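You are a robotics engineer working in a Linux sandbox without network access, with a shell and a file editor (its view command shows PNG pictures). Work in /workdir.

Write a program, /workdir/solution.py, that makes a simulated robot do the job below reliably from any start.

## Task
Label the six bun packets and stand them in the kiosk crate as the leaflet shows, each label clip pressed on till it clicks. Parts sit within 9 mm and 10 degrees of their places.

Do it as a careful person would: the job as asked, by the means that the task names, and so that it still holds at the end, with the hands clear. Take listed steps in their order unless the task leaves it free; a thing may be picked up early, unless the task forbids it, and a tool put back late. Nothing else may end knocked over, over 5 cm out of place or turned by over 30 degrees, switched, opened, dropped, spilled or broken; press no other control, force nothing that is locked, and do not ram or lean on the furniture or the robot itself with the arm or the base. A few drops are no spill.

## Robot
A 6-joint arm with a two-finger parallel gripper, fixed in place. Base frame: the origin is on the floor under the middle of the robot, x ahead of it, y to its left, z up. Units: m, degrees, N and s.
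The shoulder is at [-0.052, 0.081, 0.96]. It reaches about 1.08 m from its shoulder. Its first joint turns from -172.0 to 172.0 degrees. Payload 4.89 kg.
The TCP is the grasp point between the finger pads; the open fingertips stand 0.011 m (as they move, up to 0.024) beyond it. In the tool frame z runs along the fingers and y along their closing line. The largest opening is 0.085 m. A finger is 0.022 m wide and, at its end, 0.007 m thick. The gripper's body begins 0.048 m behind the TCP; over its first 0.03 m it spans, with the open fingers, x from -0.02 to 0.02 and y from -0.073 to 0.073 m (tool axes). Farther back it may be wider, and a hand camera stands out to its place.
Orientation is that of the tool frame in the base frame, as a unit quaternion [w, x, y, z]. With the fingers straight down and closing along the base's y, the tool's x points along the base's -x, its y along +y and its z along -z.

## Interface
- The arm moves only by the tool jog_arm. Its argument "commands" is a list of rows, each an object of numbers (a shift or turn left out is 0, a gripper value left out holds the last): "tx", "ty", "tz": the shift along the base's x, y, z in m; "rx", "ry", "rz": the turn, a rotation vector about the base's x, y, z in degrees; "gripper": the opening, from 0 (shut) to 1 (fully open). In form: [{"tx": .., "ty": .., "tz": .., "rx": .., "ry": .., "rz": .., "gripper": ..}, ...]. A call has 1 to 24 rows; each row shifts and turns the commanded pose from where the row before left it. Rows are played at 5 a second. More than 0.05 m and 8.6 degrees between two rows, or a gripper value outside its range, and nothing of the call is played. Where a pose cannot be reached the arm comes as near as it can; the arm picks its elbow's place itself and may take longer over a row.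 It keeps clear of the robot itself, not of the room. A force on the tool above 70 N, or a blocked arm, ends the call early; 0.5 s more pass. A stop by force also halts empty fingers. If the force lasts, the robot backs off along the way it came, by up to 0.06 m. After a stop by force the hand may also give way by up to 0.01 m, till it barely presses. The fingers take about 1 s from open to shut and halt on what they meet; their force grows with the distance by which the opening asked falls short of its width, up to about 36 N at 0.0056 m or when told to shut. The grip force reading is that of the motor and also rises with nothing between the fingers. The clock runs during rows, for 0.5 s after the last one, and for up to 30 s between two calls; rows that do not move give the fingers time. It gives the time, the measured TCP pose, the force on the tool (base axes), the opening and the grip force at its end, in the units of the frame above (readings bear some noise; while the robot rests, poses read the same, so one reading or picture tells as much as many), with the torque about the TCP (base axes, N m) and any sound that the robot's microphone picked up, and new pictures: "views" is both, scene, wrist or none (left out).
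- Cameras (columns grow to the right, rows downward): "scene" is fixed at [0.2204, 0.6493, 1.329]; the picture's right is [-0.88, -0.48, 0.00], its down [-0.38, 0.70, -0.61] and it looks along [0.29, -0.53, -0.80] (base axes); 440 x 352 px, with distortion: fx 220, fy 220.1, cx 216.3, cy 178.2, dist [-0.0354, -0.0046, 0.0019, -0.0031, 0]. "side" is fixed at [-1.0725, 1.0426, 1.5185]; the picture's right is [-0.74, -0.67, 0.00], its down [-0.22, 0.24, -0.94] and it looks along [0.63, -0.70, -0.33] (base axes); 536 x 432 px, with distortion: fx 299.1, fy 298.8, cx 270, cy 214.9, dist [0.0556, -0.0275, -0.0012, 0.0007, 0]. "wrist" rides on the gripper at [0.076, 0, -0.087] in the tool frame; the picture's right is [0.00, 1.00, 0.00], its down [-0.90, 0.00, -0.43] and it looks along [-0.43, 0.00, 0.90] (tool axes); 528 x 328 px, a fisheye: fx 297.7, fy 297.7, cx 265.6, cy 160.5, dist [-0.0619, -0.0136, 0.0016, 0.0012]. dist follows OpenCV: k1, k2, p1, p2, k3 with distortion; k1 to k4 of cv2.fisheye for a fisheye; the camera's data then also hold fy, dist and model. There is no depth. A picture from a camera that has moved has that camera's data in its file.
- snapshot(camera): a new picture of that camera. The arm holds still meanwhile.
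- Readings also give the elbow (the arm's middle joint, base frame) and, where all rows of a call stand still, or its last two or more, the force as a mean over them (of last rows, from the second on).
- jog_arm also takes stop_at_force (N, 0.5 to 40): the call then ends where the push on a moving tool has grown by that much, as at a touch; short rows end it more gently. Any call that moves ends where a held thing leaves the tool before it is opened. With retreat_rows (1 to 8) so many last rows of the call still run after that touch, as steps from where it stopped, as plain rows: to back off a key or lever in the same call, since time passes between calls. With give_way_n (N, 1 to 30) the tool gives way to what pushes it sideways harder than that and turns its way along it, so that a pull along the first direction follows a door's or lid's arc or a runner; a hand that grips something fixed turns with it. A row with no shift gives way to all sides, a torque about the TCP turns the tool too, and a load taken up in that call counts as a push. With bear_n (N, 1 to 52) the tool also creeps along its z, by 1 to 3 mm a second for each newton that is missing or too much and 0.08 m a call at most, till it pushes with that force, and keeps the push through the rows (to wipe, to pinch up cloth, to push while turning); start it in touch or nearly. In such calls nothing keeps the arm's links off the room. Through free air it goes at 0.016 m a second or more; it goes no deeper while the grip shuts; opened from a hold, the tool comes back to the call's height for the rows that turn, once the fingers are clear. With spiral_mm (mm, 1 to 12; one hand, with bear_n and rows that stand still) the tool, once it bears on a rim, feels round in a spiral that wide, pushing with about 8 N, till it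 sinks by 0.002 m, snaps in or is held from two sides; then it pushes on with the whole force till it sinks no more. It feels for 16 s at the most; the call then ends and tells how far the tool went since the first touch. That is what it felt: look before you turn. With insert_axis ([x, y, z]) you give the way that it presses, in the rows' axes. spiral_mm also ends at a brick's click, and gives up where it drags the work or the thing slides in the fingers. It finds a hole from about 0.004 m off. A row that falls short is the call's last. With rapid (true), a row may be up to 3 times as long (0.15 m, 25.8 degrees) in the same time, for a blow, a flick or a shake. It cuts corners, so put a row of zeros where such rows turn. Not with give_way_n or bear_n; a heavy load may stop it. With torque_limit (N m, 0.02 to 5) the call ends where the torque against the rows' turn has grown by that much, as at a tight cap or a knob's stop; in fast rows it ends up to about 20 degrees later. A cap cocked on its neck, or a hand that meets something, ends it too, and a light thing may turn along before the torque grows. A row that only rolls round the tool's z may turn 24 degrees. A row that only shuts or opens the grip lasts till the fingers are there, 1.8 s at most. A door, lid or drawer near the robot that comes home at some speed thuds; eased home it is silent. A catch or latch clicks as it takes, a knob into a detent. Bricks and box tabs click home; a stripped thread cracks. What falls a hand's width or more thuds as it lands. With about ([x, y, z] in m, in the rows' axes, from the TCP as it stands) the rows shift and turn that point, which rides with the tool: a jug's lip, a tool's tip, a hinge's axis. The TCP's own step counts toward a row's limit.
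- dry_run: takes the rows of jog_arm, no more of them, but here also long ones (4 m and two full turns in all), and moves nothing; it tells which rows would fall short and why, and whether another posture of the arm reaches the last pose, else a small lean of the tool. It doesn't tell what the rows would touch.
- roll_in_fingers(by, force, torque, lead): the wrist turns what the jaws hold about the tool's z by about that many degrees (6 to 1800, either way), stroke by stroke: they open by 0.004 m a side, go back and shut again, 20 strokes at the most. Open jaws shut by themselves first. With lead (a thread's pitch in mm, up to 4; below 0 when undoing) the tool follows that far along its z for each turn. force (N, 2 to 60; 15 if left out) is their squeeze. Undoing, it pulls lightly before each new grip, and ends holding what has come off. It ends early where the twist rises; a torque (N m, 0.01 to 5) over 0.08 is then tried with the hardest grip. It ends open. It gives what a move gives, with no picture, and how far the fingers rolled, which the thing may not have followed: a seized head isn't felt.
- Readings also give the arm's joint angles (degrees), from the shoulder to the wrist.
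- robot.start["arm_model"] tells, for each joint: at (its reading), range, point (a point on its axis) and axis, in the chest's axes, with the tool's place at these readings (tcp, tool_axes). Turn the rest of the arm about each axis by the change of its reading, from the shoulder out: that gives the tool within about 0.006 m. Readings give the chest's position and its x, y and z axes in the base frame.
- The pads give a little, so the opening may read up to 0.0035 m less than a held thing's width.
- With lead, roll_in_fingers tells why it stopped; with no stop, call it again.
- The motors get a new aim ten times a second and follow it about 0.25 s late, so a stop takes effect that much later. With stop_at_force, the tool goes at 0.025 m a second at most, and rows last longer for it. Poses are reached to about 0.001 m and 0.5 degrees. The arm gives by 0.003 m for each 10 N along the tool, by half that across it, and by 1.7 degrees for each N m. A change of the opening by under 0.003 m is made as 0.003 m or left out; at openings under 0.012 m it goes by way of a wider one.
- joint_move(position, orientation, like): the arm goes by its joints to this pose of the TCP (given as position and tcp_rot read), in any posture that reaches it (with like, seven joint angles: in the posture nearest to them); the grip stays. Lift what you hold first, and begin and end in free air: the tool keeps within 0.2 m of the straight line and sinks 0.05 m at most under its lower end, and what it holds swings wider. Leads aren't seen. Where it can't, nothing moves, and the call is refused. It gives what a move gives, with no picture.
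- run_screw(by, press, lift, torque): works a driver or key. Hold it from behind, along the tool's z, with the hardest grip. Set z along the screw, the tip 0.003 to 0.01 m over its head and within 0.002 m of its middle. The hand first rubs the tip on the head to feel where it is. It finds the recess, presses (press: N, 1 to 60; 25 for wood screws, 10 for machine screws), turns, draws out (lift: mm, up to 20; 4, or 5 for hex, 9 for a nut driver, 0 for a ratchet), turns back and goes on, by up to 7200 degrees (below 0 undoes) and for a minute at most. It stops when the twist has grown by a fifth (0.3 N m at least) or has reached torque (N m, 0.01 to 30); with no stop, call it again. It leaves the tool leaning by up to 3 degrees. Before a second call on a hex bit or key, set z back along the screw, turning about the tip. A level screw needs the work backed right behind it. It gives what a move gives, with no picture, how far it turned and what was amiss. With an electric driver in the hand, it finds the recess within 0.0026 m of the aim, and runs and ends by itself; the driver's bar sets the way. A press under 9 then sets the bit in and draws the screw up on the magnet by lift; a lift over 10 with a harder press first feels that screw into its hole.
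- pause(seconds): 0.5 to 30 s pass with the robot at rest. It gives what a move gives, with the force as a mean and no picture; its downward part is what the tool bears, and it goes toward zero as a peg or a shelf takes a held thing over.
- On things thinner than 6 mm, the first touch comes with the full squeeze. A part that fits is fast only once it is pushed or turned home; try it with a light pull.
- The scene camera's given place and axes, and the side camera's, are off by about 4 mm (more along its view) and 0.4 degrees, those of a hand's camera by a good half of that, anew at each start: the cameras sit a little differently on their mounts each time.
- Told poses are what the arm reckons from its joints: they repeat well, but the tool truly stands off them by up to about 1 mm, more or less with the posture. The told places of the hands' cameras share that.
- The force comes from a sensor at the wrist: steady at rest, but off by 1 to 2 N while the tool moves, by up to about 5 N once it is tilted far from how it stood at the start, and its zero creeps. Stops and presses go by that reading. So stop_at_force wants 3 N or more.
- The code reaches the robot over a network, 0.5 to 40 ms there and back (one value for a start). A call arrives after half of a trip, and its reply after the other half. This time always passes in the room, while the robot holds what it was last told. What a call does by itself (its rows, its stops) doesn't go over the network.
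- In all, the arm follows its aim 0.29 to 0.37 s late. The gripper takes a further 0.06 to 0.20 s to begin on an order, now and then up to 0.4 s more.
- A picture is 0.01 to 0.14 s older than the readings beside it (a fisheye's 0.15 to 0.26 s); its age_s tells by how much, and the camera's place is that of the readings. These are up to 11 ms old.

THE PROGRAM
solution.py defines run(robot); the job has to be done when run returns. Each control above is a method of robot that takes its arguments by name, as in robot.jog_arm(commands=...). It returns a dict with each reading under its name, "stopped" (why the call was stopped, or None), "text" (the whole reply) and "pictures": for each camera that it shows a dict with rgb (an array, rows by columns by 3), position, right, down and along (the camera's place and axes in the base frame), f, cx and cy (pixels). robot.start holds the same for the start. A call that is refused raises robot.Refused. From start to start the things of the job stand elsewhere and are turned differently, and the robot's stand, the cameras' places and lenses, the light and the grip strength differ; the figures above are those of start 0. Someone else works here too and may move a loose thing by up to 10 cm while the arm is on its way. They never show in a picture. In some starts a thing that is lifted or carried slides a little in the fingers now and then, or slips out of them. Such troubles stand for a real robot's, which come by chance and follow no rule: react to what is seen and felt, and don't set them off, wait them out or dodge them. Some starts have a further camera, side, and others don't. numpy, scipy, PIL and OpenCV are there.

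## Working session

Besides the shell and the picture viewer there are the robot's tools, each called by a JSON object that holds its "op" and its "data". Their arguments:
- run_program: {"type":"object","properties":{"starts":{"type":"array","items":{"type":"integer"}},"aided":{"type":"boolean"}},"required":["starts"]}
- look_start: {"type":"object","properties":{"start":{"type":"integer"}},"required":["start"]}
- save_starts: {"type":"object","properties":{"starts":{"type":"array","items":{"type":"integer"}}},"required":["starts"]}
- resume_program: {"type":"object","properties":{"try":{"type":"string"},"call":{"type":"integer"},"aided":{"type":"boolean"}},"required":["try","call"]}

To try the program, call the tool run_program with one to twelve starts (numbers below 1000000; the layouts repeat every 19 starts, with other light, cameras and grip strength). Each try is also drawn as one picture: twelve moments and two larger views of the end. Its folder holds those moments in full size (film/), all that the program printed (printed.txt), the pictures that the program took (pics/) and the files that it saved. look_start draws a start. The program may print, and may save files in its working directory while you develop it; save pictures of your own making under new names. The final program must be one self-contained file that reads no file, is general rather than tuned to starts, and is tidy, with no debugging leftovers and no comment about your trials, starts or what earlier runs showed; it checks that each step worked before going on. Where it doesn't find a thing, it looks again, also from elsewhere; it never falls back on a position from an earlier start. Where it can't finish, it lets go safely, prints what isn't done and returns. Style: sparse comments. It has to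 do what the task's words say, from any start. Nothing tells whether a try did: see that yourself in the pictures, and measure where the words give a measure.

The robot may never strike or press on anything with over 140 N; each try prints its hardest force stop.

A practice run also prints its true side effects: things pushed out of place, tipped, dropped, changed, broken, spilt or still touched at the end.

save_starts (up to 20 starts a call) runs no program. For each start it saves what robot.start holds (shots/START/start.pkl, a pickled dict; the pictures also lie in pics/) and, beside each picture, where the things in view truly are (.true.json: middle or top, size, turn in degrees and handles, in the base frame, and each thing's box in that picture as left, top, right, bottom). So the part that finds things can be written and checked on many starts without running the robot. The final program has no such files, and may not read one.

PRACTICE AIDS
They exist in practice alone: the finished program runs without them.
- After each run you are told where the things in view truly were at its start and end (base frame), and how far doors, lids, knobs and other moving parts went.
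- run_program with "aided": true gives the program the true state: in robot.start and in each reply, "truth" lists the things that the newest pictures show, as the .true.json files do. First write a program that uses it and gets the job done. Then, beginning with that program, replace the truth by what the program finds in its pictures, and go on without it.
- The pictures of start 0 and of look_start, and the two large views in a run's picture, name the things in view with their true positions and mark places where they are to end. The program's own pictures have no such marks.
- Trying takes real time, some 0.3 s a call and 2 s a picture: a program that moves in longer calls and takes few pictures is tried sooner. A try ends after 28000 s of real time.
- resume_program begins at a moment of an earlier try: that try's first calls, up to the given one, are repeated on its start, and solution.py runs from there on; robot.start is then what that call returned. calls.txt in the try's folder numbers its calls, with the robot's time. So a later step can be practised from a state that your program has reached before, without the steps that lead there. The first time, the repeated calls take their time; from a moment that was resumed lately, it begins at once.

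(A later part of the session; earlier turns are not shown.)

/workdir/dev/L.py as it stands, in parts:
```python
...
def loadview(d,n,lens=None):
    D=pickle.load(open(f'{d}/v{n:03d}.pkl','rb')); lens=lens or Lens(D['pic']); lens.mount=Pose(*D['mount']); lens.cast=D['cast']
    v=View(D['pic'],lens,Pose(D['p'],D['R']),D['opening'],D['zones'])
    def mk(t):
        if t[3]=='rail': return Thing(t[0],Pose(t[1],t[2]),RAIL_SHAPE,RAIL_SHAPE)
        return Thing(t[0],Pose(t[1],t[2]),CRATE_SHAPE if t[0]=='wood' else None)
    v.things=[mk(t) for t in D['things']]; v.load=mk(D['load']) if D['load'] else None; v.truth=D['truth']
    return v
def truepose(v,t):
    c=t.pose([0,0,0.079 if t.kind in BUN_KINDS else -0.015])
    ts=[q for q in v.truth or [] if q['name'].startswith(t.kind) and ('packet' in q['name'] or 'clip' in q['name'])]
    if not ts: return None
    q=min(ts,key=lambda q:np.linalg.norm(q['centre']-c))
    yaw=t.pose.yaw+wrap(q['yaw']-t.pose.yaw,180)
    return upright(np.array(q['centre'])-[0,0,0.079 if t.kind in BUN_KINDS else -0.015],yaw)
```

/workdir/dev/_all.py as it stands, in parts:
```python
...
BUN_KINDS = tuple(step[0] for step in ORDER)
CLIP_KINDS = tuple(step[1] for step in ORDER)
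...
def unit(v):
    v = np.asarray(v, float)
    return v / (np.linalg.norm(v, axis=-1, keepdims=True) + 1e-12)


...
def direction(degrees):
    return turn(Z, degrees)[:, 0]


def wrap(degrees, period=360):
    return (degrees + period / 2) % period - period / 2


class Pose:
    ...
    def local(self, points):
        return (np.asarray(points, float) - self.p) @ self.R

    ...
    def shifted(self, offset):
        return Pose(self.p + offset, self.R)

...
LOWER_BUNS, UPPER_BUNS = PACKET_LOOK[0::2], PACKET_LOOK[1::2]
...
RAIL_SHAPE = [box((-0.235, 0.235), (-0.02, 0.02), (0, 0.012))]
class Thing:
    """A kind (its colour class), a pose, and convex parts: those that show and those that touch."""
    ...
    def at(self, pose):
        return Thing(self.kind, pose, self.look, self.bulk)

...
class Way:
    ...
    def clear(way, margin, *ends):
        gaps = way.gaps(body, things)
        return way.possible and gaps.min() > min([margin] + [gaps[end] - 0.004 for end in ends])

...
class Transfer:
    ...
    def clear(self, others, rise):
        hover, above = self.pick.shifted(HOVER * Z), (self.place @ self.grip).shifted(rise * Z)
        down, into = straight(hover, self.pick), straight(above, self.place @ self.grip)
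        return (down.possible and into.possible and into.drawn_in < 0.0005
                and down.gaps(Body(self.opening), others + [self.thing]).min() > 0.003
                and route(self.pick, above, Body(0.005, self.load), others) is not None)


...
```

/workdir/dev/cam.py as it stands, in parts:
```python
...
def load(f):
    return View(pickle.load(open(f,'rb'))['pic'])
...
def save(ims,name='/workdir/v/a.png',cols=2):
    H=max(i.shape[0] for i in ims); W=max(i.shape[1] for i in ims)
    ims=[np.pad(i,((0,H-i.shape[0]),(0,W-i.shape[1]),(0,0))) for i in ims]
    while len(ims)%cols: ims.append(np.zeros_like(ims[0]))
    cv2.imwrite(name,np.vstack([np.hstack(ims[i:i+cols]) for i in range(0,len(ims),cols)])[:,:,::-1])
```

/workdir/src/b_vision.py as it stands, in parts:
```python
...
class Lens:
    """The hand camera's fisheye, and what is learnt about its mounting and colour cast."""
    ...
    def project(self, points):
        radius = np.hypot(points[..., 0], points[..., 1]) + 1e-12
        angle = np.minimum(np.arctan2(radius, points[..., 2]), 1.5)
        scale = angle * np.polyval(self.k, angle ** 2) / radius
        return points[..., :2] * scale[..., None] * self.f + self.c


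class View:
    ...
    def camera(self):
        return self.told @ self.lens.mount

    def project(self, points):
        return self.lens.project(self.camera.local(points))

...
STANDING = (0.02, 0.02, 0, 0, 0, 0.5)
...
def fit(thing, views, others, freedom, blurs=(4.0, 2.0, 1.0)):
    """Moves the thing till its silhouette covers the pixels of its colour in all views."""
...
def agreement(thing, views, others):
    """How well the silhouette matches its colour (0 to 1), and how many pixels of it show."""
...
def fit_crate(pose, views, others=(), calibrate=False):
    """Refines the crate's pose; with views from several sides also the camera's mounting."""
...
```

```bash
cd /workdir && tail -9 runs/013_start9/log.txt | cut -c1-200; echo; sed -n '/fill (0.069, 0.072)/,$p' runs/013_start10/log.txt | grep -v "^.*push 24" | cut -c1-200 | head -50; echo; tail -16 runs/013_start12/log.txt | cut -c1-200
```

```text
[36]   -> survey 6 packets 6 clips crate [0.8331 0.2186 0.7401] -45.0 mount [ 0.0012 -0.0001  0.0005]
[36] set_aside sugared@[1.054 0.098 0.74 ]
[36] take sugared@[1.054 0.098 0.74 ] tilt 50 off -0.019 skew 4 cost 18 (0.0009, 0.005)
[52]    view 9
[52] check sugared@[1.054 0.098 0.74 ] view
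[52]   -> check moved [ 8.7 -0.3  0. ] -1.6 true-est [-7.4 -0.7 -0.1] yaw 2.8 tilt 0/0.0
[61]   -> take width 0.0019 F [ 0.87  0.29 -0.16]
[61]   !! set_aside no clear way
[61] end

[79] fill (0.069, 0.072) cocoa
[79] take cocoa@[0.545 0.419 0.74 ] tilt 5 off -0.002 skew 0 cost 4 (0.0009, 0.005)
[91]    view 11
[91] check cocoa@[0.545 0.419 0.74 ] view
[91]   -> check moved [-0.9  0.2  0. ] -0.4 true-est [ 1.1 -0.7 -0.1] yaw 0.1 tilt 0/0.0
[97]   -> take width 0.002 F [-0.42  0.02  0.43]
[105]    view 12
[105] held view
[105]   -> held dev [ 0.4 -0.   0. ] top [ 0.4 -0.   0. ] rot [-0.  0. -0.] | nominal: true-est [ 0.6  0.2 -0. ] yaw -0.0 tilt 0/0.2 | F [-0.25  0.38 -0.41]
[105] lower 0.087
[112]   -> lower 0.0748 F [-0.5  0.5  1.3]
[115] fill (-0.069, 0.072) cocoa
[115] take cocoa@[0.926 0.357 0.74 ] tilt 15 off -0.006 skew 0 cost 11 (0.0009, 0.005)
[120]    view 13
[120] check cocoa@[0.926 0.357 0.74 ] view
[120]   -> check moved [-0.8 -1.1  0. ] -0.3 true-est [ 0.4  0.6 -0.1] yaw 0.2 tilt 0/0.0
[127]   -> take width 0.002 F [-0.66  0.33  1.04]
[132]    view 14
[132] held view
[132]   -> held dev [-0.4  0.   0. ] top [-0.4  0.   0. ] rot [0. 0. 0.] | nominal: true-est [-0.5  0.4  0.4] yaw 0.2 tilt 0/0.3 | F [-0.36  0.5  -0.12]
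[135] lower 0.087
[141]   -> lower 0.0754 F [-0.8  0.3  1.5]
[144] label (0.069, 0.072) blue
[151]    view 15
[151] check cocoa@[0.9   0.256 0.748] view
[151]   -> check moved [-0.4  0.8  0. ] -5.2 true-est [ 0.6 -0.4 -0.1] yaw 5.2 tilt 0/0.0
[151] take blue@[0.641 0.14  0.792] tilt 0 off 0.000 skew 0 cost 0 (0.004, 0.012)
[159]    view 16
[159] check blue@[0.641 0.14  0.792] view
[159]   -> check moved [-1.3  0.2  0. ] -0.2 true-est [ 1.9  0.2 -0.1] yaw 0.0 tilt 0/0.0
[167]   -> take width 0.0084 F [-0.68 -0.05  0.84]
[172]    view 17
[172] held view
[172]   -> held dev [ 1.3 -0.  -0. ] top  rot [0. 0. 0.] | nominal: true-est [ 2.8  0.5 -0. ] yaw -0.3 tilt 2/0.2 | F [-0.78  0.13  0.62]
[174] lower 0.040999999999999995
[177]   -> lower 0.0403 F [-0.9  0.3  0.3]
[189]    reply ['heard: snap'] [0.8984 0.2565 0.9136] [-1.3  0.9  1.7]
[189]   -> push False z 0.9136 F [-1.3  0.9  1.7]
[201]   -> push False z 0.9139 F [-1.1  0.7 -0.3]
[212]   -> push False z 0.9141 F [-0.7  0.3  0.3]
[225]   -> push False z 0.9145 F [-2.7  2.7  0.5]
[237]   -> push False z 0.9136 F [-0.6  0.2  1.8]
[250]   -> push False z 0.9141 F [-3.1  3.5  1.5]
[262]   -> push False z 0.914 F [ 1.6 -3.2  1.7]
[262]   !! label the clip did not click
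[262] end

[71]   -> lower 0.0395 F [ 0.4 -0.5  0.9]
[74]   -> set_aside True
[74] set_aside golden@[1.12  0.017 0.74 ]
[74] take golden@[1.12  0.017 0.74 ] tilt 55 off -0.020 skew 8 cost 22 (0.0009, 0.005)
[84]    view 11
[84] check golden@[1.12  0.017 0.74 ] view
[84]   -> check moved [-3.9 -1.6  0. ] -0.7 true-est [6.7 1.3 0. ] yaw 0.2 tilt 0/0.0
[91]   -> take width 0.0019 F [ 1.01 -0.21  0.18]
[101]    view 12
[101]    OFF golden bun packet [0.56, 0.653, 0.851] yaw -127.0 tilt 3 by 0.014
[101] held view
[101]   -> held dev [-4.8  0.   0. ] top [-4.8  0.   0. ] rot [ 0. -0.  0.] | nominal: true-est [  3.3  -0.1 -13.3] yaw 0.4 tilt 3/0.2 | F [ 0.72 -0.23  0.24]
[104] lower 0.056999999999999995
[107]   -> lower 0.0298 F [ 0.6 -0.6  0.1]
[107]   !! set_aside the packet did not go all the way down
[107] end
```

```bash
cd /workdir && ls shots shots/0 shots/0/pics | head -50 | tr '\n' ' '; cd dev; cat > t25.py <<'E'
import pickle,glob,json,sys,re,numpy as np
for d in sys.argv[1:]:
    s=int(d.split('start')[-1])%19
    T0={}
    for f in glob.glob(f'/workdir/shots/{s}/pics/*.true.json'):
        J=json.load(open(f)); J=J if isinstance(J,list) else J.get('things',J)
        for t in J:
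            if 'centre' in t: T0[(t['name'],tuple(t['centre']))]=t
    seen={}
    for f in sorted(glob.glob(d+'/v*.pkl'))[:8]:
        for t in pickle.load(open(f,'rb'))['truth'] or []:
            if 'centre' in t: seen[(t['name'],tuple(t['centre']))]=t
    for (n,c),t in T0.items():
        e=[np.linalg.norm(np.array(c)-c2) for (n2,c2) in seen if n2==n]
        if e and min(e)>0.003: print(d,n,c,'->',[c2 for (n2,c2) in seen if n2==n])
E
python3 t25.py ../runs/012_* ../runs/013_* | cut -c1-200 | head -30; sed -n '/^\[3[0-9][0-9]\] fill/,$p' ../runs/013_start16/log.txt | tail -32 | grep -v "push 24" | cut -c1-200
```

```text
shots: 0 1 10 11 12 13 14 15 16 17 18 2 3 4 5 6 7 8 9  shots/0: pics start.pkl  shots/0/pics: 000_scene.json 000_scene.png 000_scene.true.json 000_side.json 000_side.png 000_side.true.json 000_wrist.json 000_wrist.png 000_wrist.true.json [455]   -> push True z 0.9149 F [0.2 0.4 0.5]
[458] label (-0.069, 0.0) green
[465]    view 37
[465] check sugared@[0.788 0.338 0.748] view
[465]   -> check moved [-0.8  2.7  0. ] -0.9 true-est [ 0.4 -3.6 -0. ] yaw 1.0 tilt 0/0.0
[465] take green@[0.621 0.251 0.792] tilt 0 off 0.000 skew 0 cost 0 (0.004, 0.012)
[473]    view 38
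[473] check green@[0.621 0.251 0.792] view
[473]   -> check moved [-1.2  0.4  0. ] -0.2 true-est [-0.  -0.3 -0. ] yaw -0.3 tilt 0/0.0
[481]   -> take width 0.0084 F [ 0.3  -0.33 -0.32]
[486]    view 39
[486] held view
[486]   -> held dev [ 1.4  0.  -0. ] top  rot [-0. -0. -0.] | nominal: true-est [-0.4 -0.4 -4.7] yaw -0.2 tilt 1/0.3 | F [-0.13 -0.21 -0.53]
[488] lower 0.040999999999999995
[492]   -> lower 0.0393 F [-0.3 -0.1  2.9]
[493]    reply ['heard: snap'] [0.7877 0.339  0.9191] [-0.5 -0.6  4. ]
[501]   -> push False z 0.9188 F [ 1.3 -0.5  5.2]
[514]   -> push False z 0.9108 F [1.9 1.2 8.6]
[526]   -> push False z 0.911 F [0.8 0.2 0. ]
[538]   -> push False z 0.911 F [0.5 0.  0.2]
[551]   -> push False z 0.9109 F [ 0.  -0.3  0. ]
[563]   -> push False z 0.9116 F [-2.3  2.8  1.6]
[576]   -> push False z 0.9115 F [ 3.1 -1.8 -0.8]
[576]   !! label the clip did not click
[576] end
```

```bash
cd /workdir/dev
cat > t26.py <<'E'
from L import *
import sys,re
rows=[]
for d in sys.argv[1:]:
    L=open(d+'/log.txt').read().split('\n'); n=0
    for l in L:
        m=re.search(r'   view (\d+)',l)
        if m: n=int(m.group(1))
        m=re.search(r'\] check (\w+)@\[(.*?)\]',l)
        if m:
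            v=loadview(d,n); p=np.array(m.group(2).split(),float); t=min(v.things,key=lambda t:np.linalg.norm(t.pose.p-p)); o=[x for x in v.things if x is not t]
            tp=truepose(v,t)
            if not tp: continue
            incell=t.kind in BUN_KINDS and p[2]>0.745
            if incell: o.append(Thing(t.kind,t.pose,LOWER_BUNS)); t=Thing(t.kind,t.pose,UPPER_BUNS)
            f=fit(t,[v],o,STANDING)
            tilt=np.degrees(np.arccos(-v.hand.R[2,2]))
            px=np.linalg.norm(np.cross(unit(t.middle-v.camera.p),f.middle-t.middle))
            rows.append(dict(run=d,n=n,what='cell' if incell else 'clip' if t.kind in CLIP_KINDS else 'far' if tilt>22 else 'packet',kind=t.kind,
                prior=[*(tp.local(t.pose.p)*1000)[:2],wrap(t.pose.yaw-tp.yaw)],fit=[*(tp.local(f.pose.p)*1000)[:2],wrap(f.pose.yaw-tp.yaw)],a0=agreement(t,[v],o)[0],a1=agreement(f,[v],o)[0],px=px*1000,eye=tp.local(v.camera.p)))
pickle.dump(rows,open('checks.pkl','wb'))
E
time python3 t26.py ../runs/012_* ../runs/013_* && cat > t27.py <<'E'
import pickle,numpy as np
np.set_printoptions(precision=2,suppress=True)
R=pickle.load(open('checks.pkl','rb'))
for w in ('packet','far','cell','clip'):
  for k in sorted({r['kind'] for r in R if r['what']==w}):
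    r=[x for x in R if x['what']==w and x['kind']==k]
    P=np.array([x['prior'] for x in r]); F=np.array([x['fit'] for x in r]); A=np.array([(x['a0'],x['a1'],x['px']) for x in r])
    rms=lambda a:np.sqrt((a**2).mean(0))
    print(w,k,len(r),'prior',rms(P),abs(P).max(0),'fit',rms(F),abs(F).max(0),'avg',rms((P+F)/2)[0].round(2),'a0min',A[:,0].min().round(2),'a1min',A[:,1].min().round(2),'pxmax',A[:,2].max().round(1))
r=[x for x in R if x['what']=='clip']
print('clip bias toward eye',np.mean([x['fit'][0]*np.sign(x['eye'][0]) for x in r]),np.std([x['fit'][0]*np.sign(x['eye'][0]) for x in r]),'prior mean',np.mean([x['prior'][0] for x in r]))
E
python3 t27.py
```

```text
packet cocoa 23 prior [0.99 0.89 1.23] [2.68 2.59 2.65] fit [0.89 0.75 0.88] [2.06 1.94 2.63] avg 0.82 a0min 0.74 a1min 0.76 pxmax 2.8
packet golden 26 prior [1.42 1.52 1.04] [3.26 2.84 2.34] fit [1.37 0.95 1.18] [2.61 2.22 2.12] avg 1.25 a0min 0.67 a1min 0.67 pxmax 2.7
packet sugared 23 prior [1.04 1.39 1.3 ] [2.69 3.46 3.37] fit [0.79 0.58 1.09] [1.88 1.37 1.93] avg 0.77 a0min 0.72 a1min 0.77 pxmax 3.6
far cocoa 8 prior [0.72 1.05 1.1 ] [1.28 2.11 1.96] fit [1.57 0.95 1.01] [3.15 2.17 1.53] avg 0.86 a0min 0.64 a1min 0.69 pxmax 3.4
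far golden 5 prior [1.71 1.65 1.75] [2.8  2.38 2.38] fit [3.17 0.75 0.45] [6.75 1.27 0.82] avg 2.28 a0min 0.61 a1min 0.62 pxmax 3.1
far sugared 16 prior [1.23 1.89 1.13] [2.72 5.55 2.55] fit [5.27 2.65 2.78] [18.84 10.27  9.55] avg 2.6 a0min 0.09 a1min 0.0 pxmax 15.5
cell cocoa 29 prior [1.08 0.54 0.16] [2.43 1.56 0.35] fit [0.78 1.54 3.33] [ 1.73  3.7  10.99] avg 0.72 a0min 0.55 a1min 0.61 pxmax 2.8
cell golden 25 prior [1.64 0.47 0.18] [3.11 1.19 0.34] fit [0.84 1.03 2.21] [1.98 1.94 3.06] avg 1.11 a0min 0.69 a1min 0.77 pxmax 3.2
cell sugared 28 prior [0.9  0.56 0.17] [2.74 1.56 0.45] fit [0.99 2.64 2.24] [2.39 5.07 3.92] avg 0.63 a0min 0.61 a1min 0.66 pxmax 4.8
clip blue 29 prior [1.45 0.74 0.43] [4.21 1.58 1.15] fit [0.96 0.47 0.36] [2.24 1.01 0.89] avg 0.98 a0min 0.8 a1min 0.97 pxmax 2.6
clip green 28 prior [1.01 0.94 0.6 ] [2.25 1.94 1.71] fit [0.92 0.59 0.36] [1.84 1.15 0.9 ] avg 0.72 a0min 0.67 a1min 0.66 pxmax 2.1
clip red 25 prior [0.84 0.84 0.52] [1.67 1.92 1.  ] fit [0.7  0.56 0.33] [1.6  1.16 0.58] avg 0.54 a0min 0.87 a1min 0.88 pxmax 2.0
clip bias toward eye -0.4551796780490403 0.7462682499754061 prior mean 0.3800691385928939/workdir/dev/t26.py:17: RuntimeWarning: invalid value encountered in arccos
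  tilt=np.degrees(np.arccos(-v.hand.R[2,2]))

real	1m6.500s
user	1m35.465s
sys	0m0.313s
```

```bash
cd /workdir/dev && cat > t28.py <<'E'
from L import *
import sys,re
rng=np.random.default_rng(0); N=[]; C=[]
for d in sys.argv[1:]:
    L=open(d+'/log.txt').read().split('\n'); n=0; step=''
    for l in L:
        m=re.search(r'   view (\d+)',l)
        if m: n=int(m.group(1))
        m=re.search(r'^\[\d+\] (fill|label|set_aside)',l)
        if m: step=m.group(1)
        m=re.search(r'\] (check|held) ',l)
        if not m: continue
        v=loadview(d,n); load=[v.load.at(v.hand@v.load.pose)] if v.load else []
        cr=[t for t in v.things if t.kind=='wood'][0]
        for t in v.things:
            if t.kind=='wood' or t.look is RAIL_SHAPE: continue
            o=[x for x in v.things if x is not t]+load
            a,px=agreement(t,[v],o)
            if px:
                sh=t.at(t.pose.shifted(direction(rng.uniform(0,360))*rng.uniform(.03,.1)))
                N.append((d,n,t.kind,t.pose.p[2],a,px,*agreement(sh,[v],o)))
        if m.group(1)=='held' and step!='set_aside':
            o=[x for x in v.things if x is not cr]+load
            out=[]
            for s in (0,.008,.02,.036,.072):
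                P=cr.pose.shifted(direction(rng.uniform(0,360) if s<.03 else cr.pose.yaw+90)*s)
                p,h,tot=fit_crate(P,[v],o); out+=[np.linalg.norm(p.p-P.p)*1000,wrap(p.yaw-P.yaw),h,tot]
            C.append((d,n,step,out))
pickle.dump((N,C),open('nb.pkl','wb'))
E
(python3 t28.py ../runs/013_start{6,8,13,14,15,18,19} ../runs/012_start{1,3,4,5} ; python3 - <<'E'
import pickle,numpy as np
np.set_printoptions(precision=2,suppress=True,linewidth=200)
N,C=pickle.load(open('nb.pkl','rb'))
for k in ('cocoa','sugared','golden','blue','green','red'):
  for lab,f in (('loose',lambda z:z<.745 or .78<z<.8),('crate',lambda z:not(z<.745 or .78<z<.8))):
    r=[x for x in N if x[2]==k and f(x[3])]
    for lo in (300,1000,2500):
        A=np.array([x[4] for x in r if x[5]>lo]); B=np.array([x[6] for x in r if x[7]>lo])
        if len(A) and len(B): print(k,lab,lo,len(A),np.percentile(A,[0,1,5,50]),'moved',np.percentile(B,[50,80,95]))
for st in ('fill','label'):
    A=np.array([c[3] for c in C if c[2]==st])
    for i in range(5):
        B=A[:,4*i:4*i+4]; print(st,i,'disp',np.percentile(B[:,0],[0,5,50,95,100]),'hits',np.percentile(B[:,2],[0,5,50,95,100]),'ratio',np.percentile(B[:,2]/(B[:,3]+1),[0,5,50,95,100]))
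E
) 2>&1 | tail -60
```

```text
cocoa loose 300 41 [0.66 0.67 0.7  0.83] moved [0.   0.04 0.3 ]
cocoa loose 1000 35 [0.66 0.67 0.7  0.83] moved [0.   0.02 0.22]
cocoa loose 2500 27 [0.66 0.66 0.71 0.84] moved [0.   0.01 0.16]
cocoa crate 300 397 [0.   0.   0.16 0.5 ] moved [0.   0.16 0.33]
cocoa crate 1000 320 [0.   0.08 0.26 0.51] moved [0.   0.13 0.32]
cocoa crate 2500 196 [0.06 0.17 0.34 0.54] moved [0.  0.1 0.3]
sugared loose 300 121 [0.37 0.48 0.63 0.87] moved [0.   0.13 0.34]
sugared loose 1000 103 [0.37 0.48 0.63 0.86] moved [0.   0.12 0.33]
sugared loose 2500 76 [0.48 0.49 0.63 0.85] moved [0.   0.1  0.24]
sugared crate 300 278 [0.   0.02 0.09 0.5 ] moved [0.   0.1  0.27]
sugared crate 1000 240 [0.02 0.03 0.13 0.51] moved [0.   0.1  0.28]
sugared crate 2500 166 [0.13 0.2  0.26 0.51] moved [0.   0.09 0.25]
golden loose 300 222 [0.55 0.57 0.7  0.89] moved [0.   0.15 0.35]
golden loose 1000 179 [0.6  0.63 0.7  0.89] moved [0.   0.15 0.34]
golden loose 2500 109 [0.6  0.64 0.74 0.89] moved [0.   0.14 0.3 ]
golden crate 300 113 [0.26 0.32 0.46 0.6 ] moved [0.   0.18 0.29]
golden crate 1000 96 [0.26 0.32 0.43 0.58] moved [0.   0.18 0.27]
golden crate 2500 88 [0.35 0.41 0.47 0.6 ] moved [0.   0.13 0.25]
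blue loose 300 78 [0.75 0.76 0.87 0.99] moved [0.   0.   0.32]
blue loose 1000 7 [0.8  0.8  0.84 0.94] moved [0. 0. 0.]
blue crate 300 184 [0.55 0.6  0.72 0.96] moved [0.   0.01 0.22]
blue crate 1000 128 [0.55 0.59 0.69 0.94] moved [0.   0.   0.08]
blue crate 2500 26 [0.55 0.56 0.59 0.85] moved [0. 0. 0.]
green loose 300 133 [0.73 0.83 0.87 0.99] moved [0.   0.   0.11]
green loose 1000 16 [0.83 0.83 0.84 0.97] moved [0. 0. 0.]
green crate 300 82 [0.52 0.56 0.64 0.92] moved [0.   0.   0.05]
green crate 1000 81 [0.52 0.56 0.64 0.92] moved [0.   0.01 0.13]
green crate 2500 22 [0.52 0.53 0.58 0.94] moved [0. 0. 0.]
red loose 300 280 [0.66 0.7  0.86 0.97] moved [0.   0.   0.05]
red loose 1000 36 [0.71 0.75 0.87 0.97] moved [0.   0.   0.02]
red crate 300 14 [0.   0.07 0.35 0.91] moved [0.02 0.21 0.26]
red crate 1000 12 [0.   0.09 0.46 0.94] moved [0.03 0.22 0.26]
fill 0 disp [0.1  0.19 0.51 1.2  1.98] hits [22.   33.5  56.   72.75 83.  ] ratio [0.83 0.89 0.94 0.98 0.99]
fill 1 disp [6.42 7.11 8.03 8.78 9.98] hits [22.   33.5  56.   72.75 83.  ] ratio [0.83 0.89 0.95 0.98 0.99]
fill 2 disp [ 1.36  2.18  8.66 15.95 19.49] hits [ 8.   18.25 30.   44.   65.  ] ratio [0.42 0.72 0.84 0.95 0.96]
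fill 3 disp [ 0.56  1.16  6.71 10.75 15.09] hits [14.  16.  26.  38.5 45. ] ratio [0.67 0.75 0.89 0.96 0.97]
fill 4 disp [0.16 0.36 3.54 8.78 9.62] hits [ 9.   11.5  25.   34.75 46.  ] ratio [0.34 0.5  0.65 0.81 0.84]
label 0 disp [0.05 0.23 0.55 0.95 1.04] hits [40. 42. 59. 74. 81.] ratio [0.88 0.93 0.97 0.99 0.99]
label 1 disp [7.04 7.35 8.06 8.82 8.93] hits [38. 42. 59. 74. 81.] ratio [0.86 0.93 0.97 0.99 0.99]
label 2 disp [ 0.92  3.2  10.26 17.09 17.6 ] hits [ 3. 20. 32. 47. 51.] ratio [0.6  0.71 0.87 0.97 0.98]
label 3 disp [ 0.22  1.46  6.08  9.79 14.74] hits [17. 18. 29. 42. 46.] ratio [0.74 0.78 0.88 0.97 0.98]
label 4 disp [ 0.09  0.25  1.25 10.19 10.56] hits [17. 21. 26. 33. 37.] ratio [0.47 0.53 0.64 0.9  0.92]
```

```bash
cd /workdir/dev && python3 - <<'E'
from L import *
crops=[]
for d in ['../runs/013_start6','../runs/013_start13','../runs/013_start19']:
  for f in sorted(glob.glob(d+'/v*.pkl')):
    D=pickle.load(open(f,'rb')); lens=Lens(D['pic']) if not crops or 1 else lens
    eye=np.array(D['pic']['position'])
    for t in D['things']:
        if t[0] in CLIP_KINDS:
            P=Pose(t[1],t[2]); e=P.local(eye)
            if abs(e[1])/np.linalg.norm(e)>0.33 and np.linalg.norm(e)<0.3:
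                crops.append((e[1]>0,abs(e[1])/np.linalg.norm(e)**3,d,int(f[-7:-4]),P))
ims=[]
for back in (True,False):
    k=0
    for b,s,d,n,P in sorted([c for c in crops if c[0]==back],key=lambda c:-c[1]):
        v=loadview(d,n); c=v.project(P([0,0,-.015])).astype(int)
        if 45<c[0]<480 and 45<c[1]<280 and v.clear[c[1],c[0]]:
            ims.append(cv2.resize(v.rgb[c[1]-45:c[1]+45,c[0]-45:c[0]+45][::-1,::-1],None,fx=3,fy=3,interpolation=cv2.INTER_CUBIC)); k+=1
            if k==4: break
    print(back,k)
save(ims,cols=4)
E
```

```text
True 4
False 4
```

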